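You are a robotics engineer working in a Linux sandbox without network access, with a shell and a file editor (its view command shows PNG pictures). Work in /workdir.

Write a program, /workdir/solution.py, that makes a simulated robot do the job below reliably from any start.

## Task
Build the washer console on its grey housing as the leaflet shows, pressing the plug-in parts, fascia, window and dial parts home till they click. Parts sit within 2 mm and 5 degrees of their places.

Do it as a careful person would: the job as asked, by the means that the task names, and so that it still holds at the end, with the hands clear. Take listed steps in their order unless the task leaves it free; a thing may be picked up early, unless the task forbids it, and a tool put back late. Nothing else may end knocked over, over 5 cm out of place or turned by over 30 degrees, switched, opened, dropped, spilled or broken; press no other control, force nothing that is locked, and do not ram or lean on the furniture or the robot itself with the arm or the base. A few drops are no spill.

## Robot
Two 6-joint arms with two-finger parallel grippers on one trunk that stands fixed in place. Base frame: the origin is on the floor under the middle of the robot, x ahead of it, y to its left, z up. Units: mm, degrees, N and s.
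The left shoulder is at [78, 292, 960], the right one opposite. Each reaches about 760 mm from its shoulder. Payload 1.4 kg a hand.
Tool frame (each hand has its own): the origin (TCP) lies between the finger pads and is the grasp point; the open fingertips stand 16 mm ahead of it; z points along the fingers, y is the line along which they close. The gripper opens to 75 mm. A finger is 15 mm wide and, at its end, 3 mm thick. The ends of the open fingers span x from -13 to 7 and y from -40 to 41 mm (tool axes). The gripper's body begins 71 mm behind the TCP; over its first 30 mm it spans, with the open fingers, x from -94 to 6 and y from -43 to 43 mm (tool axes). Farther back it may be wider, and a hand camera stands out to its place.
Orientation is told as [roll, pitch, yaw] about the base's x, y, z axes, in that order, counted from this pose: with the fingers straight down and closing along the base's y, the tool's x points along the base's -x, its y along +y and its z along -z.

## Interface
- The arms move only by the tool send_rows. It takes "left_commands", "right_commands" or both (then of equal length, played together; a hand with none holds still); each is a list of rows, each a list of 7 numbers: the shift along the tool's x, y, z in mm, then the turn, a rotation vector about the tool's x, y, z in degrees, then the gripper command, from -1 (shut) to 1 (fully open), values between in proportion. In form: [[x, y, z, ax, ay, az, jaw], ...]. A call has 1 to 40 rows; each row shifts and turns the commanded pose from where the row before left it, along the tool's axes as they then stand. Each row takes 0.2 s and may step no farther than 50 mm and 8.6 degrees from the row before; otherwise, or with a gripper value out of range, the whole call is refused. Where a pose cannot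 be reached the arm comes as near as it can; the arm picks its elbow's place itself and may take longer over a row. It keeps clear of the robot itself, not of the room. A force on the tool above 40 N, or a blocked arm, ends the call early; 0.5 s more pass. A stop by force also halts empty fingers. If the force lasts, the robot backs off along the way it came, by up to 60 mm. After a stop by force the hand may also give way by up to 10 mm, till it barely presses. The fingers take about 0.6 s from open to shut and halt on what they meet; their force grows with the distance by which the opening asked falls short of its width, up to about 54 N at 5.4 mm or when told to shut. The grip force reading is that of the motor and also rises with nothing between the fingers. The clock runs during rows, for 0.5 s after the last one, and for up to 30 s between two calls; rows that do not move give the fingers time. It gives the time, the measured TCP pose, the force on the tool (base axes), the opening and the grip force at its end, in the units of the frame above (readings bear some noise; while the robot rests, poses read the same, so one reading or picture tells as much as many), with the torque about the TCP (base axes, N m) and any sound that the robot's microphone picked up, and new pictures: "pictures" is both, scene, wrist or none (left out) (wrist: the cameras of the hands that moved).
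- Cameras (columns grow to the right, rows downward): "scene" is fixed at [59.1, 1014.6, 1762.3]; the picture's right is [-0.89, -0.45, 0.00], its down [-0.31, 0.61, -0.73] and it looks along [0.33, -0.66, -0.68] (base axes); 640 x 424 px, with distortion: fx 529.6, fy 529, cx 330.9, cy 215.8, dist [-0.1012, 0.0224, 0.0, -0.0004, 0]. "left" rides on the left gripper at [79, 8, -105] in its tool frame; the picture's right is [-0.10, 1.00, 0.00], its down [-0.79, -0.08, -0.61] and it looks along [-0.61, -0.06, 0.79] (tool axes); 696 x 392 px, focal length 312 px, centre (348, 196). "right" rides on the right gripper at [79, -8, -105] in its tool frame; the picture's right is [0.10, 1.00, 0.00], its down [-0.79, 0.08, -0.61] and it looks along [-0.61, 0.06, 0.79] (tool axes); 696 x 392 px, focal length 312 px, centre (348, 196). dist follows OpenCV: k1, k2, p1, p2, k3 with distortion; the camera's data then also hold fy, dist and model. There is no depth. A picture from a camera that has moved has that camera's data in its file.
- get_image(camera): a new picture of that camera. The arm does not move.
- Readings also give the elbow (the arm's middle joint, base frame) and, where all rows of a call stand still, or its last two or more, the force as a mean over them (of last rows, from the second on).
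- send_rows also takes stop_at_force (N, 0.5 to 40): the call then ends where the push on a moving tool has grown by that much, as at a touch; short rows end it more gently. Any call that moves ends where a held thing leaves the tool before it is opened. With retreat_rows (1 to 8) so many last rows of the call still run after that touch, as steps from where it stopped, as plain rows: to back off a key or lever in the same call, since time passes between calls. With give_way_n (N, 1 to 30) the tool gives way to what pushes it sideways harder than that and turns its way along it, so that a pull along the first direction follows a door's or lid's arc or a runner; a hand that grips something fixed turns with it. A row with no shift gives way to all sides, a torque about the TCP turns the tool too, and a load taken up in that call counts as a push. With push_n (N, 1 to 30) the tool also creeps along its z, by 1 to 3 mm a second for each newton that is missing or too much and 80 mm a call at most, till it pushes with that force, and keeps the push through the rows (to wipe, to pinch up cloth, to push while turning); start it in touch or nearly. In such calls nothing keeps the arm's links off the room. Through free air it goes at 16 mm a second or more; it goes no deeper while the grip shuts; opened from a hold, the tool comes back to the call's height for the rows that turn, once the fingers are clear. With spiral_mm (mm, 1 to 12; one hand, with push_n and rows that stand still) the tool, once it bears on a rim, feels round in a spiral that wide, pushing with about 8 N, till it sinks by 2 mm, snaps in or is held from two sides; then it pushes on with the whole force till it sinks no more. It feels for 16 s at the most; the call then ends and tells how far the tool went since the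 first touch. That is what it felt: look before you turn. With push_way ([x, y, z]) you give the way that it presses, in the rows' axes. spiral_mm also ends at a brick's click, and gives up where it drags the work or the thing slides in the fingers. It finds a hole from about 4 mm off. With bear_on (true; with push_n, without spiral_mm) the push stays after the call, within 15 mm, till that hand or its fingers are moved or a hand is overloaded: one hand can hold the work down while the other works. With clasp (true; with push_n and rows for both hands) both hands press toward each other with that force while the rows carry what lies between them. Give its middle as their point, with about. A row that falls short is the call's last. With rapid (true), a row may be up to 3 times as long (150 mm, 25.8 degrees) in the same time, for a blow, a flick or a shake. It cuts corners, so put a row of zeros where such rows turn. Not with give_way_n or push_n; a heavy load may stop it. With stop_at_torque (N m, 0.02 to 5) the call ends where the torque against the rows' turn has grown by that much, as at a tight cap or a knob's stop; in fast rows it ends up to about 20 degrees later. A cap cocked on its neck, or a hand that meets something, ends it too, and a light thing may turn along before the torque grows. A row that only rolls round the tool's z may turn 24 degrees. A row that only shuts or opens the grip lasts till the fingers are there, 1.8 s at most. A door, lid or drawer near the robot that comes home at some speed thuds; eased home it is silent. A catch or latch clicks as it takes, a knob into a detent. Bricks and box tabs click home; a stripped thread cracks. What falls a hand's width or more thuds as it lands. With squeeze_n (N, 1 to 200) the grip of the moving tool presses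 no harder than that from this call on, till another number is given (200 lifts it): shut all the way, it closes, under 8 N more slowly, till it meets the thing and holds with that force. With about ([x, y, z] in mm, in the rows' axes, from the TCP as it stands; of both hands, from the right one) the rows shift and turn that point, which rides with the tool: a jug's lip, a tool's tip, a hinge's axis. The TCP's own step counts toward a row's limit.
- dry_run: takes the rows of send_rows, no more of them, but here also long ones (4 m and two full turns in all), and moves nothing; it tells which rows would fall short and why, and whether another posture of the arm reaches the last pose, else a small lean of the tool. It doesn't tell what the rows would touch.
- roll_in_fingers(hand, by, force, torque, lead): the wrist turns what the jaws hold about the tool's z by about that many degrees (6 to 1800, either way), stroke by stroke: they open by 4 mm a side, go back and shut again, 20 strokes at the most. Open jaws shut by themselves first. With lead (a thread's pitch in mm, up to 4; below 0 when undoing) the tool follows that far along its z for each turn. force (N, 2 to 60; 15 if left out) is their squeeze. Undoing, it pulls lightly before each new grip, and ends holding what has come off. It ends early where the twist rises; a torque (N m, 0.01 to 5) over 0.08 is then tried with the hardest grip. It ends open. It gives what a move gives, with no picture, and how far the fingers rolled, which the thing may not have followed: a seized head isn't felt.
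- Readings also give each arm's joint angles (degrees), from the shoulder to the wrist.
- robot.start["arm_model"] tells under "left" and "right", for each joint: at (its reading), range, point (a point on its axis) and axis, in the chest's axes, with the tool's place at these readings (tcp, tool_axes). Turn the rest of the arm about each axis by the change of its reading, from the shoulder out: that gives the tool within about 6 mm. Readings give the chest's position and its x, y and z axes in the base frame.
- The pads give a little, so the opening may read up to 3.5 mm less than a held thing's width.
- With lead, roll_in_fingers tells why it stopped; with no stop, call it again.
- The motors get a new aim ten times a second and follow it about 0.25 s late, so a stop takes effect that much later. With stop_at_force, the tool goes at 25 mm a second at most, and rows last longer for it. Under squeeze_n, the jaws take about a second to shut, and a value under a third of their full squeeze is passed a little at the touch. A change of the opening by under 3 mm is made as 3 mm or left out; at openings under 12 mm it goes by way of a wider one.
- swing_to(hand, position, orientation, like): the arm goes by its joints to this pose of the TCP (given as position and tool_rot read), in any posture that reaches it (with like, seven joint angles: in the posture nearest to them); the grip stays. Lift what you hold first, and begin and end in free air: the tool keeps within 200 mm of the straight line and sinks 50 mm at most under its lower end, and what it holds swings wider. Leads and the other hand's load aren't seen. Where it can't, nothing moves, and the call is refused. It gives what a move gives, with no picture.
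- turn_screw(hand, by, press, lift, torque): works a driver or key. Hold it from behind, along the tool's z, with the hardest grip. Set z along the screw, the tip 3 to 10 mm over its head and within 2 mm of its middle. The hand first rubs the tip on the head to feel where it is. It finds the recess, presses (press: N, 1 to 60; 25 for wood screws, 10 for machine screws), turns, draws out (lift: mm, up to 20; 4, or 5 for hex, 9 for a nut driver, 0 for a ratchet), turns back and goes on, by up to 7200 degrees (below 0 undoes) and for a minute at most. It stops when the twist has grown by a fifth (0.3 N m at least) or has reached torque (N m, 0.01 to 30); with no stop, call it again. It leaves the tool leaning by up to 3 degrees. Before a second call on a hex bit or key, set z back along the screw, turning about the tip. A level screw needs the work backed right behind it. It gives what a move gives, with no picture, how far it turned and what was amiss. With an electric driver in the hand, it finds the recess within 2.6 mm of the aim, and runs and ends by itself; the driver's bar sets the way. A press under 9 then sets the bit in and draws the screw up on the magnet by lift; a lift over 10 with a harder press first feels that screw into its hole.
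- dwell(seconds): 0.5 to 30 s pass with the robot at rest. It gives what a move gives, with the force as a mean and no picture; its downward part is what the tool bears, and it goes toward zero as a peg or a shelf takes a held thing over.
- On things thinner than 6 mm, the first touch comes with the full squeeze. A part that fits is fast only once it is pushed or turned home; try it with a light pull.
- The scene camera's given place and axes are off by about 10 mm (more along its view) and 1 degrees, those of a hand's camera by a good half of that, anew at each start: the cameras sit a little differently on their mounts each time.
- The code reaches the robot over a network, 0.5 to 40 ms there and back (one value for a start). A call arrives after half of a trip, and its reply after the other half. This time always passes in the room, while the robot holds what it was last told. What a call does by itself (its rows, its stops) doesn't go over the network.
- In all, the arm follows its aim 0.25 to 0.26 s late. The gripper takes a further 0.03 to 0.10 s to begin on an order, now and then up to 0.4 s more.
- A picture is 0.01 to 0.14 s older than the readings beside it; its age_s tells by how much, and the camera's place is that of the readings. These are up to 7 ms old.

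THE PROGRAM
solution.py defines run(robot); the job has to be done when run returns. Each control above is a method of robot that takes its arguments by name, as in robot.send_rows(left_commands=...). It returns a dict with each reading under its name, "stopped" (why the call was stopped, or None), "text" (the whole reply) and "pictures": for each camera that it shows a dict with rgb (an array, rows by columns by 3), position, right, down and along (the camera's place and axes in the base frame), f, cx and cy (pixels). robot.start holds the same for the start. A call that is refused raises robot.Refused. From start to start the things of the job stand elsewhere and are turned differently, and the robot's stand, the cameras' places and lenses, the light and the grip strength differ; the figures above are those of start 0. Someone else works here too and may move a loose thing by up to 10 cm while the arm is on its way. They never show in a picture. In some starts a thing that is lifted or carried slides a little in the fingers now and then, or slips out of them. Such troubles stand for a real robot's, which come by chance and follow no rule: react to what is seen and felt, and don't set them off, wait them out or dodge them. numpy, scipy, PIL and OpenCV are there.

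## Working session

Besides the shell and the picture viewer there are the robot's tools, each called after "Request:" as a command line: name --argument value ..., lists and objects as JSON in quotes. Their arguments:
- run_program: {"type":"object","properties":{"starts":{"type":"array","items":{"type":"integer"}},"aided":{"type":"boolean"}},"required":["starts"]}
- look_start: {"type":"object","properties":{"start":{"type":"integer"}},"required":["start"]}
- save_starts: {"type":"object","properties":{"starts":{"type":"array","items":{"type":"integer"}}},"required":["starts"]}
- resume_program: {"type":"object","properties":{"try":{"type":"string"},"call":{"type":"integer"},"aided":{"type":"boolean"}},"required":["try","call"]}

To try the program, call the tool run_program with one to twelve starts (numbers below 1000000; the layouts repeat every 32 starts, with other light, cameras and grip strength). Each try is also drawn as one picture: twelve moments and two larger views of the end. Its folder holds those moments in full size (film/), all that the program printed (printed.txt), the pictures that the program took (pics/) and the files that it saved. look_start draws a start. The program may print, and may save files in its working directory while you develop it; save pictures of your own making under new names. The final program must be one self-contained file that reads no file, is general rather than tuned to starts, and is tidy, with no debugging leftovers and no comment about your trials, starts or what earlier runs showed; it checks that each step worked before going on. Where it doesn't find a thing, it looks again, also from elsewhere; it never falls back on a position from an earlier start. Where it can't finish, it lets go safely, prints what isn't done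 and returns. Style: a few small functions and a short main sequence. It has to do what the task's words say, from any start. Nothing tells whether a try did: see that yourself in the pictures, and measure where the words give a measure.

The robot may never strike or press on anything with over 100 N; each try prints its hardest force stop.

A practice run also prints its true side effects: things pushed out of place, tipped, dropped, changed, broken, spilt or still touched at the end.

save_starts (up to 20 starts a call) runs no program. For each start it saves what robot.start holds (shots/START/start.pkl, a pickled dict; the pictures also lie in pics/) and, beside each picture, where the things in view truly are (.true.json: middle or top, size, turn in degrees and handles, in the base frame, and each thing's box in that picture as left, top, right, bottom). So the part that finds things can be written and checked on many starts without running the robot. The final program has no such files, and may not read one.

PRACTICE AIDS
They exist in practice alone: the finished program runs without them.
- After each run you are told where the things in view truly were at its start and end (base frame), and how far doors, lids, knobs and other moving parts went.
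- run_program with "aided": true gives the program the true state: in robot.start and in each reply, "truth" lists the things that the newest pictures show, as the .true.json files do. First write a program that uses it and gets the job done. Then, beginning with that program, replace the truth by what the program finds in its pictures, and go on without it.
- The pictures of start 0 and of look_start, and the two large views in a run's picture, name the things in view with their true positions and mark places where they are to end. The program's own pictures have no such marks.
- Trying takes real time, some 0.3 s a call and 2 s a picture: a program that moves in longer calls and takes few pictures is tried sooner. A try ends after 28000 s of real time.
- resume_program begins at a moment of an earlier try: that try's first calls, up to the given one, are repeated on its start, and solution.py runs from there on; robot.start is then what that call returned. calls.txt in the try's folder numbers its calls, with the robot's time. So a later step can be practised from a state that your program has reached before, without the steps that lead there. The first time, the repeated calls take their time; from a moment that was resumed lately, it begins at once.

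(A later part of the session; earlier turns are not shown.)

View /workdir/v/a.png

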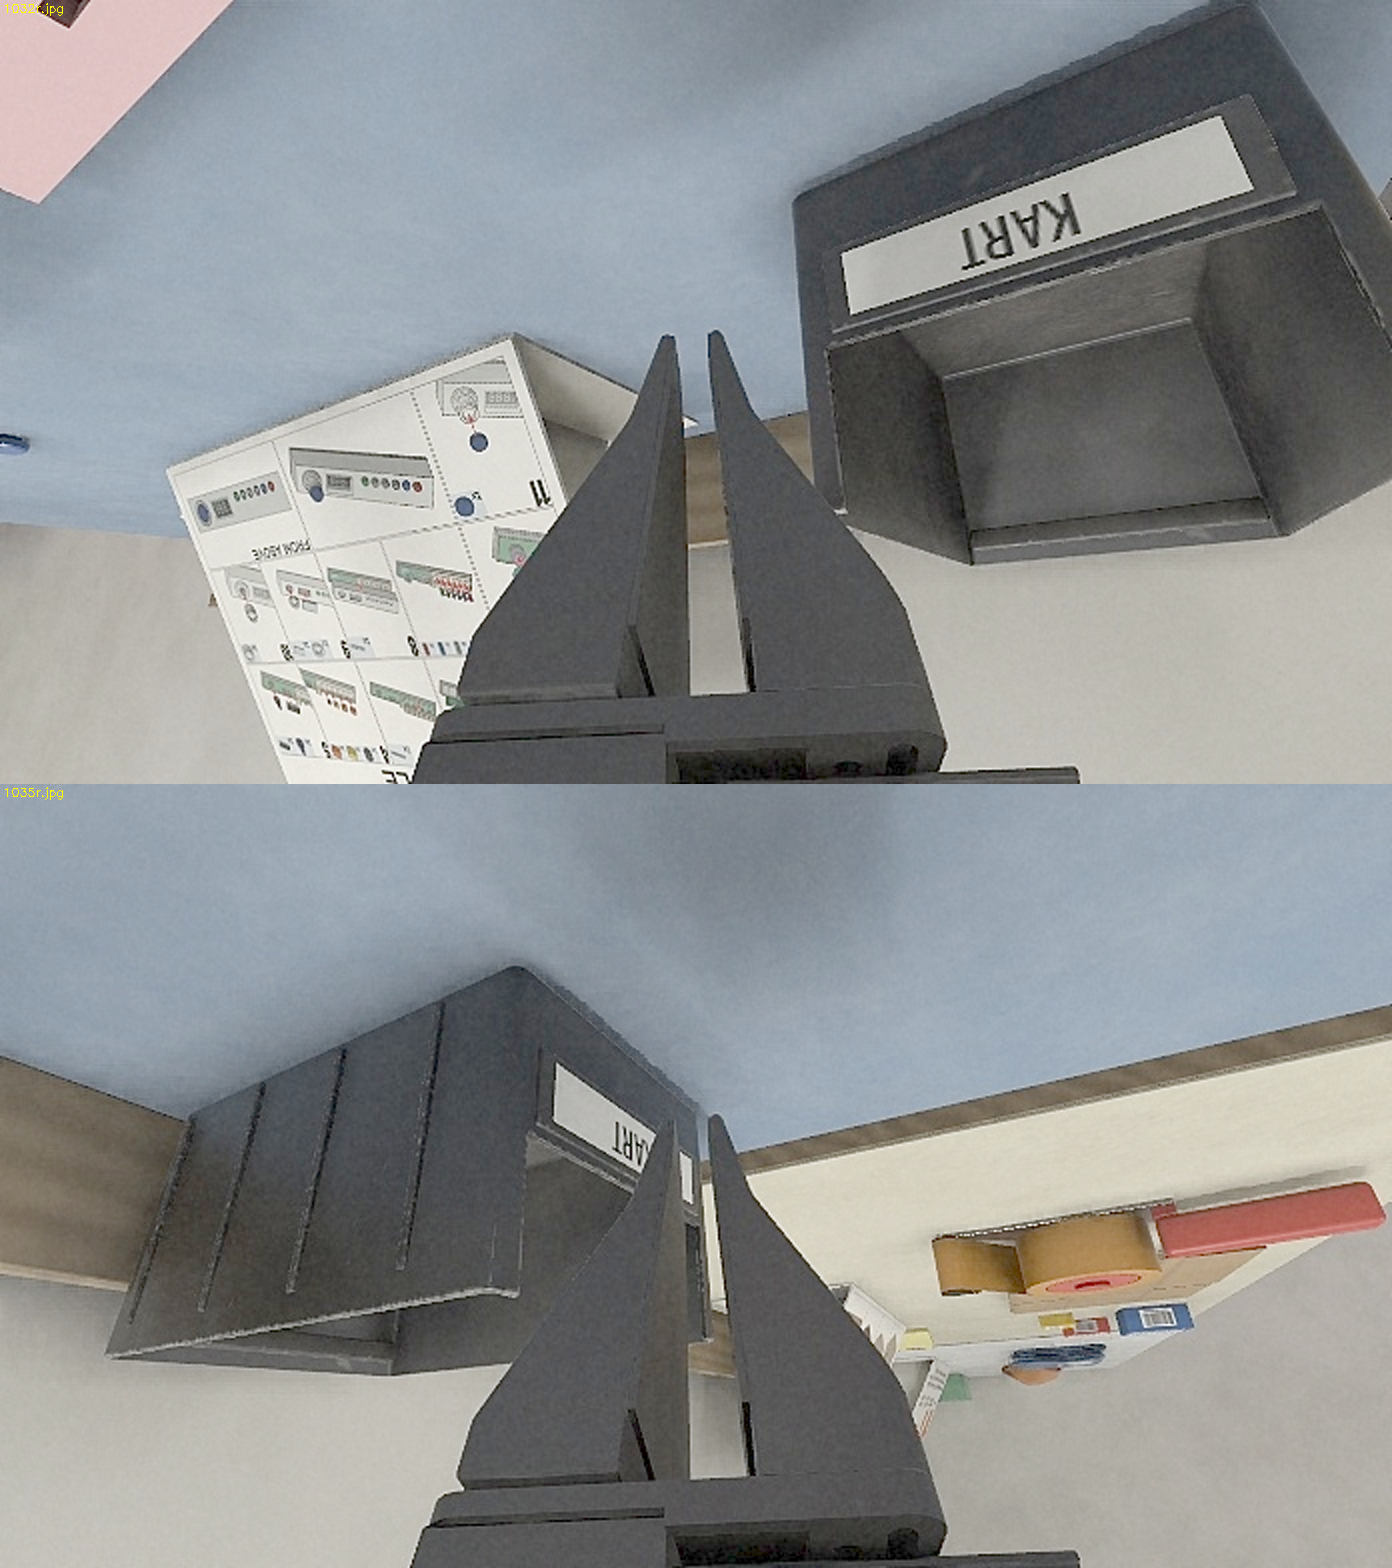

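```bash
cd /workdir; ls; wc -l src/*; cat src/a_geom* src/b_solid* src/c_parts*
```

```text
__pycache__
dev
exp
geo.py
k1.py
k2.py
lst.py
mont.py
pics
rot.py
runs
shots
solution.py
src
start0
tri.py
v
zoom.py
    90 src/a_geom.py
   157 src/b_solid.py
   212 src/c_parts.py
   229 src/d_view.py
   231 src/e_arm.py
   342 src/f_plan.py
   116 src/g_see.py
    85 src/h_calib.py
   242 src/i_find.py
   154 src/j_look.py
   312 src/k_work.py
  2170 total
"""Builds the washer console as its leaflet shows.

Every part has a small solid model. The hand cameras fit these models to the edges in their pictures,
which gives where the hand, what it holds and the work truly are. Units: mm, N and degrees.
"""
import collections
import contextlib
import functools
import itertools
import re

import cv2
import numpy as np
from scipy import ndimage
from scipy.spatial import ConvexHull
from scipy.spatial.transform import Rotation

TABLE = 740.0
UP = np.array([0.0, 0.0, 1.0])


class Trouble(Exception):
    """Something did not work, and may be tried again."""


class Lost(Exception):
    """The job can't be finished."""


# ---------------------------------------------------------------- poses (4 x 4 matrices)

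def shift(x=0.0, y=0.0, z=0.0):
    T = np.eye(4)
    T[:3, 3] = x, y, z
    return T


def turn(axis, degrees):
    """A turn, or an array of turns, about the x, y or z axis (0, 1, 2)."""
    c, s = np.cos(np.radians(degrees)), np.sin(np.radians(degrees))
    i, j = (axis + 1) % 3, (axis + 2) % 3
    T = np.zeros(np.shape(c) + (4, 4)) + np.eye(4)
    T[..., i, i], T[..., i, j], T[..., j, i], T[..., j, j] = c, -s, s, c
    return T


def twist(v):
    """The pose given by a shift and a rotation vector."""
    T = shift(*v[:3])
    T[:3, :3] = cv2.Rodrigues(np.radians(np.asarray(v[3:], float)))[0]
    return T


def untwist(T):
    return np.r_[T[:3, 3], Rotation.from_matrix(T[:3, :3]).as_rotvec(degrees=True)]


def raised(T, by):
    return shift(z=by) @ T


def inv(T):
    out = np.eye(4)
    out[:3, :3] = T[:3, :3].T
    out[:3, 3] = -T[:3, :3].T @ T[:3, 3]
    return out


def apply(T, points):
    return np.asarray(points, float) @ T[:3, :3].T + T[:3, 3]


def length(v):
    return np.sqrt(np.sum(np.square(v), axis=-1))


def unit(v):
    return v / np.maximum(length(v), 1e-9)[..., None]


def heading(v):
    return np.degrees(np.arctan2(v[1], v[0]))


def angle(a, b):
    return np.degrees(np.arccos(np.clip(np.dot(a, b), -1, 1)))


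def wrap(degrees):
    return (degrees + 180) % 360 - 180


# ---------------------------------------------------------------- solid models

class Solid:
    """A convex solid, less its holes. `disc` (x, y, radius) makes it an upright cylinder."""

    def __init__(self, corners, planes, lines, colour, holes=(), disc=None):
        self.corners, self.planes = np.array(corners, float), np.array(planes, float)
        self.lines, self.colour, self.holes, self.disc = lines, np.array(colour, float), holes, disc
        self.middle = (self.corners.min(0) + self.corners.max(0)) / 2
        self.radius = length(self.corners - self.middle).max()
        self.rims, self.clear = self._rims(), SEE_THROUGH.get(colour, 0)

    def _rims(self):
        """Points on the sharp edges, with the edges' directions."""
        out = [np.zeros((0, 6))] + [line_points(a, b) for a, b in self.lines]
        if self.disc:
            x, y, r = self.disc
            a = np.linspace(0, 2 * np.pi, int(8 + 2 * round(r)), endpoint=False)
            c, s, o = np.cos(a), np.sin(a), 0 * a
            out += [np.c_[x + r * c, y + r * s, o + z, -s, c, o] for z in self.corners[[0, -1], 2]]
        return np.vstack(out)

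    def edges(self, eye):
        """The edge points as seen from `eye`, with those of the holes."""
        out = [self.rims] + [hole.edges(eye) for hole in self.holes]
        if self.disc:
            x, y, r = self.disc
            far = np.hypot(eye[0] - x, eye[1] - y)
            for side in (-1, 1) if far > r else ():
                a = np.arctan2(eye[1] - y, eye[0] - x) + side * np.arccos(r / far)
                out.append(line_points(*[(x + r * np.cos(a), y + r * np.sin(a), z) for z in self.corners[[0, -1], 2]]))
        return np.vstack(out)

    def span(self, eye, rays):
        """Where the rays enter and leave the solid, and its normals there."""
        rate = rays @ self.planes[:, :3].T
        rate[np.abs(rate) < 1e-9] = 1e-9
        t = (self.planes[:, 3] - self.planes[:, :3] @ eye) / rate
        near, far = np.where(rate < 0, t, -1e9), np.where(rate > 0, t, 1e9)
        t0, t1 = near.max(1), far.min(1)
        n0, n1 = self.planes[near.argmax(1), :3], self.planes[far.argmin(1), :3]
        if self.disc:
            off, flat = eye[:2] - self.disc[:2], rays[:, :2]
            a, b = np.sum(flat * flat, 1) + 1e-12, flat @ off
            square = b * b - a * (off @ off - self.disc[2] ** 2)
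            root = np.sqrt(np.maximum(square, 0))
            for t, n, sign in ((t0, n0, -1), (t1, n1, 1)):
                side = (sign * root - b) / a
                on = sign * side < sign * t
                t[on] = side[on]
                n[on] = np.c_[(off + flat[on] * side[on, None]) / self.disc[2], np.zeros(on.sum())]
            t1[square <= 0] = -1e9
        return t0, t1, n0, n1

    def hit(self, eye, rays):
        """Distance to the surface along each ray (inf for a miss), its normal, and whether it is in a hole."""
        t, leave, normal, _ = self.span(eye, rays)
        inner = np.zeros(len(rays), bool)
        for hole in self.holes:
            h0, h1, _, wall = hole.span(eye, rays)
            through = (h0 <= t + 1e-3) & (h1 > t)
            t[through], normal[through] = h1[through], -wall[through]
            inner |= through
        return np.where((t < leave - 1e-3) & (t > 0), t, np.inf), normal, inner

    def distance(self, points, faces=slice(None)):
        """About how far the points lie outside the solid."""
        d = (points @ self.planes[faces, :3].T - self.planes[faces, 3]).max(1, initial=-1e9)
        if self.disc:
            d = np.maximum(d, length(points[:, :2] - self.disc[:2]) - self.disc[2])
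        for hole in self.holes:
            level = np.abs(points[:, 2] - hole.middle[2]) < np.ptp(hole.corners[:, 2]) / 2 + 1
            d = np.where(level, np.maximum(d, -hole.distance(points, hole.planes[:, 2] == 0)), d)
        return d

    def moved(self, by):
        return Solid(self.corners + by, np.c_[self.planes[:, :3], self.planes[:, 3] + self.planes[:, :3] @ by],
                     [(a + by, b + by) for a, b in self.lines], tuple(self.colour), [hole.moved(by) for hole in self.holes],
                     self.disc and (*(self.disc[:2] + by[:2]), self.disc[2]))


def line_points(a, b):
    a, b = np.array(a, float), np.array(b, float)
    size = round(length(b - a) / 4) * 4 + 1
    count = int(max(2, size / np.clip(size / 8, 2, 6)))
    part = (np.arange(count)[:, None] + 0.5) / count
    return np.c_[a + part * (b - a), np.tile(unit(b - a), (count, 1))]


def box(x, y, long, wide, z0, z1, colour=(0, 0, 0), holes=()):
    low, high = np.array([x - long / 2, y - wide / 2, z0]), np.array([x + long / 2, y + wide / 2, z1])
    corners = [np.where(pick, high, low) for pick in itertools.product((0, 1), repeat=3)]
    lines = [(corners[i], corners[i + bit]) for bit in (1, 2, 4) for i in range(8) if not i & bit]
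    return Solid(corners, np.r_[np.c_[np.eye(3), high], np.c_[-np.eye(3), -low]], lines, colour, holes)


def disc(x, y, across, z0, z1, colour=(0, 0, 0), holes=()):
    r, around = across / 2, np.linspace(0, 2 * np.pi, 12, endpoint=False)
    corners = [(x + r * np.cos(a), y + r * np.sin(a), z) for z in (z0, z1) for a in around]
    return Solid(corners, [(0, 0, 1, z1), (0, 0, -1, -z0)], [], colour, holes, (x, y, r))


def hull(corners, lines, colour, holes=()):
    planes = np.unique(ConvexHull(corners).equations.round(4), axis=0) * [1, 1, 1, -1]
    return Solid(corners, planes, [(corners[i], corners[j]) for i, j in lines], colour, holes)


def cone(below, above, z0, z1, colour, holes=()):
    corners = [apply(turn(2, yaw), (across / 2, 0, z)) for yaw in range(0, 360, 15) for across, z in ((below, z0), (above, z1))]
    return hull(corners, [(i - 2, i) for i in range(len(corners))], colour, holes)


def skin(solids, spacing):
    """Points on the boxes around the solids."""
    points = []
    for solid in solids:
        low, high = solid.corners.min(0), solid.corners.max(0)
        lines = [np.linspace(a, b, int((b - a) / spacing) + 2) for a, b in zip(low, high)]
        grid = np.stack(np.meshgrid(*lines), -1).reshape(-1, 3)
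        points.append(grid[((grid == low) | (grid == high)).any(1)])
    return np.vstack(points)


class Body:
    """Solids at a pose."""

    def __init__(self, solids, pose):
        self.solids, self.pose = solids, pose

    def corners(self):
        return apply(self.pose, np.vstack([solid.corners for solid in self.solids]))

    def distance(self, points):
        local = apply(inv(self.pose), points)
        return np.min([solid.distance(local) for solid in self.solids], axis=0)


def cast(bodies, eye, rays):
    """For each unit ray: how far it goes, the colour that it should meet, and which body (-1: the table)."""
    depth = np.where(rays[:, 2] < -1e-3, (TABLE - 1 - eye[2]) / np.minimum(rays[:, 2], -1e-3), 1e5)
    colour, which = np.tile(BLUE_TOP, (len(rays), 1)), np.full(len(rays), -1)
    for number, body in sorted(enumerate(bodies), key=lambda pair: pair[1].solids[0].clear):
        R, behind = body.pose[:3, :3], depth.copy() if body.solids[0].clear else depth
        local_eye, local = R.T @ (eye - body.pose[:3, 3]), rays @ R
        for solid in body.solids:
            to = solid.middle - local_eye
            near = np.flatnonzero(to @ to - (local @ to) ** 2 < solid.radius ** 2)
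            if len(near):
                t, normal, inner = solid.hit(local_eye, local[near])
                first = t < behind[near]
                up, near = (normal[first] @ R[2]).clip(-0.2)[:, None], near[first]
                light = (SIDE_LIGHT + (1 - SIDE_LIGHT) * up) * np.where(inner[first], 0.75, 1)[:, None]
                colour[near] += (solid.colour * light - colour[near]) * (1 - solid.clear)
                depth[near], which[near] = t[first], number
    return depth, colour, which


# ---------------------------------------------------------------- the things of the job
# Each is modelled as it stands when built in: x toward the dial, y away from the keys, z up from its foot.

BLUE_TOP, SIDE_LIGHT = np.array([103.0, 120, 139]), np.array([0.42, 0.445, 0.47])
BLACK, DARK, GREY, WHITE = (45, 46, 46), (61, 63, 63), (134, 139, 140), (222, 226, 227)
PAPER, CREAM, CHROME, SMOKED, HAZY = (230, 226, 208), (214, 212, 193), (175, 177, 175), (62, 78, 78), (60, 62, 66)
BRASS, PINK, GREEN, PURPLE = (160, 138, 75), (200, 159, 161), (58, 105, 72), (78, 69, 102)
ORANGE, YELLOW, TEAL, NAVY, SLATE = (198, 112, 57), (203, 182, 66), (94, 182, 178), (60, 83, 133), (86, 90, 92)
MIRROR = (100, 100, 100)  # an upright mirror shows what lies under it, as if it were clear
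SEE_THROUGH = {SMOKED: 0.25, HAZY: 0.72, MIRROR: 0.95}
KEY_COLOURS = {"red": (177, 64, 62), "blue": (60, 101, 168), "grey": (141, 146, 150), "green": (68, 152, 86)}
KEYS = [(-63.5 + 21 * (i - 2.5), -11.5) for i in range(6)]
GLOSS = {MIRROR: 1, HAZY: 0.6, KEY_COLOURS["grey"]: 0.6}  # how much an edge counts whose colours are not as expected
PIN = (79, 16)  # the red pin that tells the housing's ends apart
ROUND = 24


class Kind:
    """A kind of thing.

    turns: in how many ways it can be turned about z and look the same
    rests: the tilts, about x and then y, in which it can lie, the likeliest first
    falls: more tilts, in which a fall may leave it
    grips: where the pads go (x, y, z), the width there, the closing line's heading and the fingers' depth
    entry: how far above its place it first meets what takes it
    loose: how far above its place it may be let go
    """

    def __init__(self, solids, colour, turns=1, rests=((0, 0),), grips=(), entry=0, loose=0, rough=False, lifts=(0,), vague=1, falls=()):
        self.solids, self.colour, self.turns, self.grips = solids, np.array(colour, float), turns, grips
        self.entry, self.loose, self.rough, self.lifts, self.vague = entry, loose, rough, lifts, vague
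        corners = np.vstack([solid.corners for solid in solids])
        self.middle = (corners.min(0) + corners.max(0)) / 2
        self.radius, self.height = length(corners - self.middle).max(), corners[:, 2].max()
        self.large = bool(self.radius > 60)
        self.long = self.large and np.ptp(corners[:, 1]) < 70
        self.level = 0 if rough else solids[0].corners[:, 2].max() if self.large else 9 if self.height > 25 else 5
        self.bulk = np.prod(np.sort(np.ptp(corners, axis=0))[1:]) * (0.8 if turns == ROUND else 1)
        self.skin, points = skin(solids[:1], 40), skin(solids, 1 + self.radius / 15)
        self.surface = points[Body(solids, np.eye(4)).distance(points) < 0.3]
        self.foot = corners[corners[:, 2] < 0.1]
        self.foot_size = np.ptp(self.foot[:, :2], axis=0).min() / 2
        tilts = [turn(1, y) @ turn(0, x) @ shift(*-self.middle) for x, y in (*rests, *falls)]
        self.all_rests = [shift(z=-apply(tilt, corners)[:, 2].min()) @ tilt for tilt in tilts]
        self.rests = self.all_rests[:len(rests)]


def socket(x, y, outside, inside, top):
    shape = box if len(outside) == 2 else disc
    return shape(x, y, *outside, 1.6, top, BLACK, [shape(x, y, *inside, 1.6, top)])


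def tube(outside, inside, z0, z1, colour):
    return disc(0, 0, outside, z0, z1, colour, [disc(0, 0, inside, z0, z1)])


def board_solids():
    return ([box(0, 0, 281, 47, 0, 1.6, GREEN, [disc(*PIN, 5.4, 0, 1.6)])]
            + [disc(x, y, 8.7, 1.6, 3.4, DARK) for x, y in KEYS]
            + [disc(x, -11.5, 4.2, 1.6, 16.2, CREAM) for x in (-131.5, 4.5)]
            + [socket(x, 12.3, (17, 11.8), (11.6, 6.5), 6.9) for x in (-118, -84)]
            + [socket(-52, 12.3, (18, 10), (13.1, 4.5), 6.9), socket(-25, 12.3, (13.7,), (7.2,), 6.9),
               socket(46, 5.9, (31.2, 9.5), (27.3, 4.2), 13.8), socket(110, 0, (24.7,), (11.8,), 6.6),
               box(5, 12.4, 21.5, 18, 1.6, 21, NAVY), box(5, 12.4, 13.6, 18.3, 1.6, 21.2, (195, 160, 75))])


def housing_solids():
    return ([box(0, 0, 294, 60, 0, 3.3, GREY), box(0, 0, 288.3, 54.3, 3.3, 11, GREY, [box(0, 0, 282, 48, 3.3, 11)]),
             disc(*PIN, 4.8, 3.3, 16, KEY_COLOURS["red"])]
            + [box(x, 0, 4.1, 48, 3.3, 8, GREY) for x in (-135, -85, -35, 20, 60, 110, 135)])


def fascia_solids():
    holes = [disc(x, y, 15.4, 30, 33) for x, y in KEYS]
    holes += [disc(110, 0, 31.6, 30, 33), box(46, 0, 51.8, 27.7, 30, 33), box(0, 0, 289, 55, 0, 30.01)]
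    return [box(0, 0, 294.2, 60.2, 0, 33, WHITE, holes)]


def frame_solids():
    holes = [disc(x + 63.5, 0, 14.4, 0, 11.5) for x, _ in KEYS] + [disc(x, 0, 5, 0, 11.5) for x in (-68, 68)]
    return [box(0, 0, 147.2, 22.3, 0, 11.5, CREAM, holes)]


def display_solids():
    loops = [(x, y) for x in (-10.95, 2.5, 13.95) for y in (-3.55, 3.55)]
    return ([box(0, 0, 49.4, 23.5, 6.5, 15.5, (200, 200, 195)), box(0, 0, 49.41, 23.51, 15.4, 15.6, BLACK),
             box(0, 5.9, 25.2, 3.4, 0, 6.5, BRASS), disc(-20.4, 5.3, 4, 15.6, 15.7, KEY_COLOURS["red"])]
            + [box(x, y, 8, 9.1, 15.6, 15.7, (170, 178, 172), [box(x, y, 4.7, 5.1, 15.65, 15.7)]) for x, y in loops])


def plug_in(long, wide, plug, colour):
    solids = [box(0, 0, long, wide, 5.4, 19.3, colour), box(0, 0, *plug, 0, 5.4, BRASS)]
    grips = [(0, 0, 14.5, long, 0, 4), (0, 0, 13, long, 0, 2), (0, 0, 15.5, wide, 90, 4)]
    return Kind(solids, colour, 2, ((90, 0), (0, 0), (0, 90), (180, 0)), grips, entry=5.3)


def key(colour):
    return Kind([disc(0, 0, 13.5, 0, 28.4, colour)], colour, ROUND, ((0, 0), (90, 0)), [(0, 0, 24, 14, 0, 4), (0, 0, 22, 14, 0, 2)], 10, 3)


def wedge(wide, deep, high, colour):
    corners = [(x, y, z) for x in (-wide / 2, wide / 2) for y, z in ((0, 0), (deep / 2, high), (deep, 0))]
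    return hull(corners, [(0, 3), (0, 1), (3, 4), (1, 4), (1, 2), (4, 5), (2, 5)], colour)


KINDS = {
    "housing": Kind(housing_solids(), GREY),
    "board": Kind(board_solids(), GREEN, grips=[(5, 12.4, 15, 21.5, 0, 7), (5, 12.4, 15, 18, 90, 7)], entry=11, lifts=(0, 12),
                  falls=((-96, 0),)),
    "key frame": Kind(frame_solids(), CREAM, 2, ((0, 0), (90, 0)), [(0, 0, 8, 22, 90, 4)], 15),
    "relay": plug_in(18.7, 14.6, (11, 4.2), ORANGE),
    "capacitor": plug_in(17.8, 10.6, (12.1, 2.5), YELLOW),
    "buzzer": Kind([disc(0, 0, 13.8, 5.5, 15.3, SLATE), disc(0, 0, 6.6, 0, 5.5, BRASS)], SLATE, ROUND,
                   ((0, 0), (90, 0), (180, 0)), [(0, 0, 11.5, 14, 0, 4), (0, 0, 11.5, 14, 0, 2), (0, 0, 9, 14, 0, 2)], 5.3),
    "display": Kind(display_solids(), BLACK, 1, ((22, 0), (-55, 0), (90, 0), (-90, 0), (180, 0)),
                    [(0, 0, 12, 50, 0, 4), (0, 0, 12, 50, 0, 2), (0, 0, 12, 24, 90, 4), (0, 0, 12, 24, 90, 2)], 6, vague=1.5),
    "rotor": Kind([disc(0, 0, across, z0, z1, PURPLE) for across, z0, z1 in
                   ((24.7, 5.5, 16.2), (11, 0, 5.5), (13.7, 16.2, 33.2), (8.2, 33.2, 42.6))], PURPLE, ROUND,
                  ((107, 0), (0, 0), (38, 0)), [(0, 0, 27, 14, 0, 5), (0, 0, 27, 14, 0, 2), (0, 0, 12, 25, 0, 4)], 5.3),
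    "light ring": Kind([tube(41, 25.6, 0, 21.6, TEAL)], TEAL, ROUND, ((0, 0), (90, 0)),
                       [(0, 0, 16, 41, 0, 6)], 17),
    "fascia": Kind(fascia_solids(), WHITE, grips=[(0, 0, 22, 60, 90, 9), (84, 0, 31.4, 26, 0, 5)], entry=8.5,
                   falls=((90, 0), (-90, 0))),
    "window": Kind([box(0, 0, 57.7, 33.4, 3, 8.4, HAZY), hull(box(0, 0, 52.4, 27.9, 0, 3).corners, [], SMOKED)], DARK, 2,
                   grips=[(0, 0, 6, 34, 90, 2), (0, 0, 6, 58, 0, 2)], entry=3, loose=1.5, vague=2),
    "bezel": Kind([tube(44.6, 24.4, 3, 8.4, MIRROR), tube(30, 24.4, 0, 3, MIRROR),
                   cone(44.8, 41.3, 8.4, 10.6, CHROME, [disc(0, 0, 24.4, -50, 10.6)])],
                  CHROME, ROUND, grips=[(0, 0, 6.5, 45, 0, 3), (0, 0, 6.5, 45, 0, 2)], entry=3, loose=1.5, vague=1.3),
    "knob": Kind([disc(0, 0, 33.6, 0, 18, WHITE, [disc(0, 0, 22.4, 13.3, 18)])], WHITE, ROUND,
                 ((0, 0), (90, 0), (180, 0)), [(0, 0, 12, 34, 0, 5)], 10),
    "cap": Kind([disc(0, 0, 29.2, 3, 8.7, NAVY), disc(0, 0, 21, 0, 3, NAVY), cone(29.2, 26, 8.7, 10.5, NAVY)], NAVY, ROUND,
                grips=[(0, 0, 6.5, 29, 0, 3), (0, 0, 6.5, 29, 0, 2)], entry=3, loose=1.5),
    **{name + " key": key(colour) for name, colour in KEY_COLOURS.items()},
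    "plug tray": Kind([box(0, 0, 150, 104, 0, 12.2, PINK, [
        box(-50, -30, 12.2, 7.1, 4, 12.2), box(0, -30, 12.2, 7.1, 4, 12.2), box(50, -30, 13.3, 5.1, 4, 12.2),
        box(-30, 31, 27.5, 5.5, 4, 12.2), disc(50, 25, 8, 4, 12.2)])], PINK),
    "dial tray": Kind([box(0, 0, 156, 116, 0, 12.2, PINK, [
        disc(-40, 30, 32.8, 4, 12.2), disc(-40, -33, 13.1, 4, 12.2), disc(40, -33, 22.8, 4, 12.2),
        box(37, 31, 52, 28, 10, 12.2)])], PINK),
    "board rest": Kind([box(0, 0, 169, 12, 0, 4, DARK)] + [box(x, 0, 11.6, 35.4, 0, 11.4, DARK) for x in (-90, 90)], DARK, 2),
    "leaflet": Kind([wedge(421, 294, 263, PAPER)], PAPER, 2, rough=True),
    "bin": Kind([box(0, 0, 230, 142, 0, 130, DARK)], BLACK, 2, rough=True, vague=2.2),
}

# The leaflet's steps: the part, what takes it, its place there, and where it is pressed till it clicks.
STEPS = [
    ("board", "housing", (0, 0, 8), None),
    ("key frame", "board", (-63.5, -11.5, 1.6), None),
    ("relay", "board", (-118, 12.3, 1.7), (0, 0)),
    ("relay", "board", (-84, 12.3, 1.7), (0, 0)),
    ("capacitor", "board", (-52, 12.3, 1.7), (0, 0)),
    ("buzzer", "board", (-25, 12.3, 2), (0, 0)),
    ("display", "board", (46, 0, 7.8), (0, 6)),
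    ("rotor", "board", (110, 0, 2), (0, 0)),
    ("light ring", "board", (110, 0, 1.6), None),
    *[(colour + " key", "board", (x, y, 4), None)
      for colour, (x, y) in zip(("red", "blue", "grey", "grey", "grey", "green"), KEYS)],
    ("fascia", "housing", (0, 0, 3.3), (0, 0)),
    ("window", "fascia", (46, 0, 30.2), (0, 0)),
    ("bezel", "fascia", (110, 0, 30), (0, 0)),
    ("knob", "rotor", (0, 0, 33.5), (0, 0)),
    ("cap", "knob", (0, 0, 15), (0, 0)),
]


class Thing(Body):
    """A thing on the table or in a hand. `host` is what it has been built onto.

    `alarms` counts how often it seemed to have moved, and then was found at the same place.
    """

    def __init__(self, name, pose, kind=None, fallen=False):
        self.name, self.kind, self.fallen, self.host, self.alarms = name, kind or KINDS[name], fallen, None, 0
        super().__init__(self.kind.solids, pose)

    def middle(self):
        return apply(self.pose, self.kind.middle)


# ---------------------------------------------------------------- the gripper, in the tool's frame

FINGER = np.array([(16, -4, 2.9), (-10.7, -26, 7.6), (-53, -54, 25)])  # along it: z, rear edge's x, thickness
PALM = [box(-43.5, 0, 101, 90, -110, -53, BLACK), box(-44, 0, 70, 70, -200, -110, BLACK),
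        box(83, 0, 24, 44, -134, -108, BLACK), box(40, 0, 70, 36, -150, -120, BLACK)]


def finger_solids(width):
    solids = []
    for side, piece in itertools.product((-1, 1), (0, 1)):
        corners = [(x, side * (width / 2 + y), z) for z, rear, thick in FINGER[piece:piece + 2]
                   for x, y in ((6, 0), (6, thick), (rear, thick / 2), (rear, 0))]
        solids.append(hull(corners, [(1, 5), (3, 7), (0, 4)] + [(0, 1), (0, 3)] * (piece == 0), (60, 60, 60)))
    return solids


def finger_points(width, levels, spacing):
    points = []
    for z in levels:
        rear, thick = (np.interp(-z, -FINGER[:, 0], FINGER[:, i]) for i in (1, 2))
        points += [(x, side * (width / 2 + y), z) for side in (-1, 1)
                   for x in np.linspace(rear, 6, int((6 - rear) / spacing) + 2)
                   for y in np.linspace(0, thick, int(thick / spacing / 1.5) + 2)]
    return np.array(points)


@functools.cache
def hand_points(width):
    """Close points on the fingers' ends, and sparse ones on the rest of the hand."""
    return (finger_points(width, np.arange(16, -15, -3), 3),
            np.vstack([finger_points(width, np.linspace(-20, -53, 4), 12), skin(PALM[::2], 16), skin(PALM[1::2], 25)]))
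```

```bash
cd /workdir; cat src/d_view* src/g_see* 
```

```text
# ---------------------------------------------------------------- pictures and edge fitting

OPPONENT = np.array([[1 / 3, 1 / 3, 1 / 3], [1.2, -1.2, 0], [-0.7, -0.7, 1.4]], np.float32)
HUE = np.array([[-1, 0, 1], [-0.5, 1, -0.5], [1 / 3, 1 / 3, 1 / 3]], np.float32)


def hue(rgb):
    """How much bluer, greener and brighter a colour is than the table, as logarithms."""
    return np.log((np.asarray(rgb, np.float32) + 8) / (BLUE_TOP + 8).astype(np.float32)) @ HUE.T


def unlike(hues, rgb, vague=1):
    """From 0 where the hues may be those of this colour in some light, to 1."""
    wanted = hue(rgb)
    vivid = np.minimum(length(wanted[..., :2]), length((wanted - hue(GREY))[..., :2]))
    room = np.float32([0.055, 0.03, 0.5]) + vivid[..., None] * np.float32([0.28, 0.18, 0])
    return np.minimum(length((hues - wanted) / room) / (3 * vague), 1) ** 2


class View:
    """A picture, with its colours scaled so that the table has its usual blue, and the camera's pose."""

    def __init__(self, picture, pose=None):
        self.focal = np.array([picture["f"], picture.get("fy", picture["f"])])
        self.centre = np.array([picture["cx"], picture["cy"]])
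        self.pose = told_pose(picture) if pose is None else pose
        rgb = np.asarray(picture["rgb"], np.float32)
        if "dist" in picture:
            K = np.array([[self.focal[0], 0, self.centre[0]], [0, self.focal[1], self.centre[1]], [0, 0, 1]])
            rgb = cv2.undistort(rgb, K, np.array(picture["dist"], float))
        self.rgb = cv2.GaussianBlur(rgb * (BLUE_TOP / table_colour(rgb)).astype(np.float32), (0, 0), 0.6)
        self.tones, self.hues = self.rgb @ OPPONENT.T, hue(self.rgb)
        self.size = np.array(rgb.shape[1::-1])
        self.riders = []

    def project(self, points):
        local = apply(inv(self.pose), points)
        return local[..., :2] / np.maximum(local[..., 2:], 1) * self.focal + self.centre

    def rays(self, pixels):
        flat = (np.asarray(pixels, float) - self.centre) / self.focal
        return unit(np.c_[flat, np.ones(len(flat))]) @ self.pose[:3, :3].T

    def on_level(self, pixels, z):
        rays = self.rays(pixels)
        return self.pose[:3, 3] + rays * ((z - self.pose[2, 3]) / np.minimum(rays[:, 2:], -1e-3))

    def shows(self, pixels, margin=3):
        return np.all((pixels >= margin) & (pixels <= self.size - 1 - margin), axis=-1)

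    def carried(self):
        """The fingers and what they hold, which ride with the camera."""
        return [Body(rider.solids, self.pose @ rider.pose) for rider in self.riders]


def told_pose(picture):
    T = shift(*picture["position"])
    T[:3, :3] = Rotation.from_matrix(np.c_[picture["right"], picture["down"], picture["along"]]).as_matrix()
    return T


def table_colour(rgb):
    """The colour of the well lit parts of the blue table top."""
    small = cv2.resize(rgb, None, fx=0.2, fy=0.2, interpolation=cv2.INTER_AREA).reshape(-1, 3) + 1
    hue = np.log(small[:, [0, 2]] / small[:, 1:2])
    usual = np.log(BLUE_TOP[[0, 2]] / BLUE_TOP[1])
    near = np.ones(len(small), bool)
    for width in (0.19, 0.13, 0.09, 0.07):
        close = (length(hue - usual) < width) & (hue[:, 1] - hue[:, 0] > 0.17) & (small[:, 1] > 50)
        if close.sum() > 30:
            near, usual = close, np.median(hue[close], axis=0)
    return np.exp([usual[0], 0, usual[1]]) * np.percentile(small[near, 1], 60)


def sample(image, pixels):
    count = pixels.size // 2
    rows = np.resize(pixels.astype(np.float32), (count // 256 + 1, 256, 2))
    found = cv2.remap(image, rows, None, cv2.INTER_LINEAR, borderMode=cv2.BORDER_REPLICATE)
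    return found.reshape(-1, *image.shape[2:])[:count].reshape(pixels.shape[:-1] + image.shape[2:])


class Outline:
    """The edges of a body that a view should show, and the step in colour expected across each."""

    def __init__(self, view, body, others=(), riders=True):
        self.view, self.body, self.gloss = view, body, GLOSS.get(tuple(body.solids[0].colour), 0)
        eye = view.pose[:3, 3]
        edges = np.vstack([solid.edges(apply(inv(body.pose), eye)) for solid in body.solids])
        self.local, self.along = edges[:, :3], edges[:, 3:]
        ahead = (apply(body.pose, self.local) - eye) @ view.pose[:3, 2] > 30
        self.keep(ahead & view.shows(self.pixels()[0], 5))
        pixels, normal = self.pixels()
        bodies = [body, *others] + (view.carried() if riders else [])
        rays = view.rays(np.vstack([pixels + k * normal for k in (-0.7, 0.7, -3.5, 3.5)]))
        depth, colour, which = (a.reshape(4, len(pixels), *a.shape[1:]) for a in cast(bodies, eye, rays))
        gap = depth - length(apply(body.pose, self.local) - eye)
        own = (which[:2] == 0) & (np.abs(gap[:2]) < 6)
        covered = ((which > 0) & (gap < -6)).any(0) | (gap[:2] < -6).all(0) | (gap[:2] < -12).any(0)
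        self.step = (colour[1] - colour[0]) @ OPPONENT.T
        self.keep(own.any(0) & ~covered & (length(self.step) > 12))

    def keep(self, which):
        for name in ("local", "along", "step"):
            if hasattr(self, name):
                setattr(self, name, getattr(self, name)[which])

    def pixels(self):
        """Where the edges lie in the picture, and their normals there."""
        at = self.view.project(apply(self.body.pose, self.local))
        way = unit(self.view.project(apply(self.body.pose, self.local + 0.1 * self.along)) - at)
        return at, way[:, ::-1] * [1, -1]

    def profiles(self, reach):
        """Offsets along the normals; at each, the colour gradient as expected, and how like the edge it is."""
        at, normal = self.pixels()
        offsets = np.arange(-2 * reach - 2, 2 * reach + 3) / 2
        line = at[:, None] + offsets[:, None] * normal[:, None]
        side = (normal[:, ::-1] * [1, -1])[:, None]
        tones = sum(sample(self.view.tones, line + k * side) for k in (-1, 0, 1)) / 3
        change = tones[:, 4:] - tones[:, :-4]
        rise = np.einsum("nsc,nc->ns", change, unit(self.step))
        enough = 14 * self.gloss or 0.2 * length(self.step)[:, None] + 4
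        if self.gloss:
            rise = np.maximum(rise, self.gloss * length(change))
        like = np.clip(rise / (length(change) + 2), 0, 1) * np.tanh(rise.clip(0) / enough)
        return offsets[2:-2], rise, like

    def measure(self, reach):
        """Finds each edge within `reach` pixels; keeps its line in the picture and a weight."""
        at, self.normal = self.pixels()
        self.weight, self.level = np.zeros(len(at)), np.zeros(len(at))
        if len(at):
            offsets, rise, like = self.profiles(reach + 1)
            peak = (rise[:, 1:-1] >= rise[:, :-2]) & (rise[:, 1:-1] > rise[:, 2:])
            strong = np.sqrt(rise.clip(0) / np.maximum(rise.max(1, keepdims=True), 1))
            merit = (like * strong * np.exp(-0.5 * (offsets / (reach + 1)) ** 2))[:, 1:-1] * peak
            rows, best = np.arange(len(at)), merit.argmax(1) + 1
            a, b, c = (rise[rows, best + k] for k in (-1, 0, 1))
            found = offsets[best] + 0.25 * np.clip((a - c) / np.minimum(a - 2 * b + c, -1e-6), -1, 1)
            self.level = np.sum(at * self.normal, 1) + found
            self.weight = like[rows, best] ** 2 * (merit.max(1) > 0.1)

    def misses(self):
        """How far, in pixels, each edge lies from where it was found, and the gradient of that in space."""
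        points = apply(self.body.pose, self.local)
        local = apply(inv(self.view.pose), points)
        scaled = self.normal * self.view.focal / local[:, 2:]
        gradient = np.c_[scaled, -np.sum(scaled * local[:, :2], 1) / local[:, 2]] @ self.view.pose[:3, :3].T
        return np.sum(self.view.project(points) * self.normal, 1) - self.level, points, gradient

    def met_at(self, places):
        """How well each edge is met at each of some other places in the picture."""
        across = 1.6 * self.pixels()[1][:, None]
        change = sample(self.view.tones, places + across) - sample(self.view.tones, places - across)
        rise = np.einsum("nsc,nc->ns", change, unit(self.step).astype(np.float32)).clip(0)
        return rise / (length(change) + 2) * np.tanh(rise / (0.3 * length(self.step)[:, None] + 4))

    def support(self):
        """The share of the expected edges that the picture shows at their places."""
        if not len(self.local):
            return 0.0
        self.measure(2)
        return float(np.mean(np.sqrt(self.weight) * np.exp(-0.5 * (self.misses()[0] / 0.9) ** 2)))


class Free:
    """Lets views or bodies move together in a fit, by about `sigma` along and about the axes of `frame`."""

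    def __init__(self, owners, sigma, frame):
        self.owners, self.sigma, self.frame = owners, np.maximum(sigma, 1e-3), twist(untwist(frame))
        self.value = np.zeros(6)

    def nudge(self, step):
        self.value = self.value + step
        move = self.frame @ twist(step) @ inv(self.frame)
        for owner in self.owners:
            owner.pose = move @ owner.pose

    def motions(self):
        """How each owner shifts and turns about the base's axes for a unit step of each value."""
        R, M = self.frame[:3, :3], np.zeros((6, 6))
        M[:3, :3], M[3:, 3:], M[:3, 3:] = R, R, np.radians(np.cross(self.frame[:3, 3], R.T).T)
        return {owner: M for owner in self.owners}


def fit(outlines, frees, reaches=(6, 4, 3, 2, 2), noise=0.7):
    """Moves what is free till the outlines lie on the edges of their pictures. Gives the covariance."""
    prior = np.concatenate([free.sigma for free in frees]) ** -2.0
    ends = np.cumsum([0] + [len(free.sigma) for free in frees])
    for reach in reaches:
        motion = collections.defaultdict(lambda: np.zeros((6, len(prior))))
        for free, first, last in zip(frees, ends, ends[1:]):
            for owner, M in free.motions().items():
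                motion[owner][:, first:last] = M
        for outline in outlines:
            outline.measure(reach)
        for scale in (reach, reach / 2, reach / 4):
            H, g = np.diag(prior), prior * np.concatenate([free.value for free in frees])
            for outline in outlines:
                miss, points, gradient = outline.misses()
                J, M = np.c_[gradient, np.radians(np.cross(points, gradient))], motion[outline.body] - motion[outline.view]
                weight = outline.weight / (1 + (miss / scale) ** 2) ** 2 / (noise * max(1, scale)) ** 2
                H += M.T @ (J.T @ (J * weight[:, None])) @ M
                g += M.T @ (J.T @ (weight * miss))
            for free, step in zip(frees, np.split(np.linalg.solve(H, -g), ends[1:-1])):
                free.nudge(step)
    return np.linalg.inv(H)


def best_shift(outline, reach):
    """The shift in pixels at which an outline meets the most edges, and the share that it meets."""
    span = np.arange(-reach, reach + 1.0, 2)
    shifts = np.stack(np.meshgrid(span, span), -1).reshape(-1, 2)
    score = outline.met_at(outline.pixels()[0][:, None] + shifts).sum(0) / max(len(outline.local), 5)
    best = np.argmax(score * (1 - 0.1 * (length(shifts) / reach) ** 2))
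    return shifts[best], float(score[best])


def slid(outlines, thing):
    """How far along itself a long thing lies from where it is thought to be. Its long edges don't tell."""
    shifts, met = np.arange(-110, 111.0), 0
    for outline in outlines:
        if outline.body is thing and len(outline.local):
            places = outline.view.project(apply(thing.pose, outline.local[:, None] + shifts[:, None] * [1, 0, 0]))
            met += outline.met_at(places)[np.abs(outline.along[:, 0]) < 0.7].sum(0)
    by = shifts[np.argmax((met + 20) * np.where(np.abs(shifts) < 4, 1.15, 1))]
    return by if abs(by) >= 4 else 0


# ---------------------------------------------------------------- keeping track of the things

HAND_DOUBT = np.array([1.5, 1.5, 1.5, 0.3, 0.3, 0.3])
GRIP_DOUBT = np.array([1.2, 0.4, 0.8, 1, 3, 1])


class World:
    """The arms, the things, and where the table has been seen bare."""

    def __init__(self, robot):
        self.arms = [Arm(robot, side) for side in ("left", "right")]
        self.things, self.table, self.bare = [], np.zeros(CELLS, bool), np.zeros(CELLS, bool)

    def other(self, arm):
        return self.arms[arm is self.arms[0]]

    def named(self, name):
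        return [thing for thing in self.things if thing.name == name]

    def relief(self, without):
        return Relief([thing for thing in self.things if thing is not without])

    def group(self, thing):
        """A thing and all that is built onto it."""
        return [thing] + [each for part in self.things if part.host is thing for each in self.group(part)]

    def freedom(self, thing):
        """How a thing may differ from what is known of it."""
        for arm in self.arms:
            if arm.held is thing:
                return Free([thing], GRIP_DOUBT, arm.tool())
        seated = np.r_[0.3, 0.3, 0.4, np.full(3, 10 / thing.kind.radius)]
        return Free(self.group(thing), seated if thing.host else lying_doubt(thing), shift(*thing.middle()))


def lying_doubt(thing):
    swing = 60 / thing.kind.radius
    if thing.name == "board":
        return np.array([2, 2, 2, 3, 3, swing])
    if thing.corners()[:, 2].min() > TABLE + 5:
        return np.array([2, 2, 2, 0.7, 0.7, swing])
    return np.array([2, 2, 0.1, swing / 10, swing / 10, swing])


def in_sight(view, thing, far=600):
    points = apply(thing.pose, thing.kind.skin)
    return np.any(view.shows(view.project(points), -10) & (length(points - view.pose[:3, 3]) < far))


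def outlines_in(view, things, hands=()):
    seen = [thing for thing in things if in_sight(view, thing)]
    bodies = seen + list(hands)
    outlines = [Outline(view, body, [other for other in bodies if other is not body] + [ROBOT]) for body in bodies]
    return [outline for outline in outlines if len(outline.local) > 3]


def observe(world, arms, depths=(0,)):
    """Takes a picture with each arm, and fits the hands and the things in sight. Gives the outlines.

    A camera tells distance poorly, so the fit may set out from several `depths` along the first one's line of sight.
    """
    views, hands = [arm.look() for arm in arms], [Body(finger_solids(arm.width), arm.tool()) for arm in arms]
    things = [thing for thing in world.things if not thing.kind.rough]
    before, fits = {body: body.pose for body in views + hands + things}, []
    for depth in depths:
        set_poses(before)
        frees = [Free([view, hand] + [arm.held] * bool(arm.held), HAND_DOUBT, hand.pose)
                 for arm, view, hand in zip(arms, views, hands)]
        frees += [world.freedom(thing) for thing in things if any(in_sight(view, thing) for view in views)]
        for body in frees[0].owners:
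            body.pose = shift(*depth * unit((before[hands[0]] - before[views[0]])[:3, 3])) @ body.pose
        for reaches in ((8, 6), (5, 4), (3, 2, 2)):
            outlines = [outline for view, own in zip(views, hands)
                        for outline in outlines_in(view, things, [hand for hand in hands if hand is not own])]
            fit(outlines, frees, reaches)
        fits.append((support(outlines) - 0.005 * bool(depth), {body: body.pose for body in before}, outlines))
    _, poses, outlines = max(fits, key=lambda each: each[0])
    set_poses(poses)
    for arm, hand in zip(arms, hands):
        arm.drift = hand.pose @ inv(arm.tool_at(arm.q, arm.play))
        if arm.held:
            arm.in_hand = inv(hand.pose) @ arm.held.pose
    return outlines


def set_poses(poses):
    for body, pose in poses.items():
        body.pose = pose


def support(outlines, thing=None):
    """How well the pictures bear out that a thing, or all in sight, is where it is thought to be, from 0 to 1."""
    own = [outline for outline in outlines if thing in (None, outline.body)]
    return sum(outline.support() * len(outline.local) for outline in own) / (4 + sum(len(o.local) for o in own))


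def refit(views, thing, doubt, frame, others):
    """Fits one thing to the edges in some views. Gives its support."""
    near = [body for body in others if not isinstance(body, Thing) or length(body.middle() - thing.middle()) < body.kind.radius + 80]
    free = Free([thing], doubt, frame)
    for reaches in ((5, 4, 3), (3, 2, 2)):
        outlines = [Outline(view, thing, near) for view in views]
        fit(outlines, [free], reaches)
    return support(outlines, thing)


def best_guess(world, arms, thing, guesses, doubt, frame):
    """Fits a thing to the arms' last views from each guess, and keeps the best, favouring the first. Gives its support."""
    others = [other for other in world.things if other is not thing] + [arm.hand() for arm in arms[1:] and arms]
    fits = []
    for thing.pose in guesses:
        fits.append((refit([arm.view for arm in arms], thing, doubt, frame, others) - 0.05 * bool(fits), thing.pose))
    found, thing.pose = max(fits, key=lambda pair: pair[0])
    return found
```

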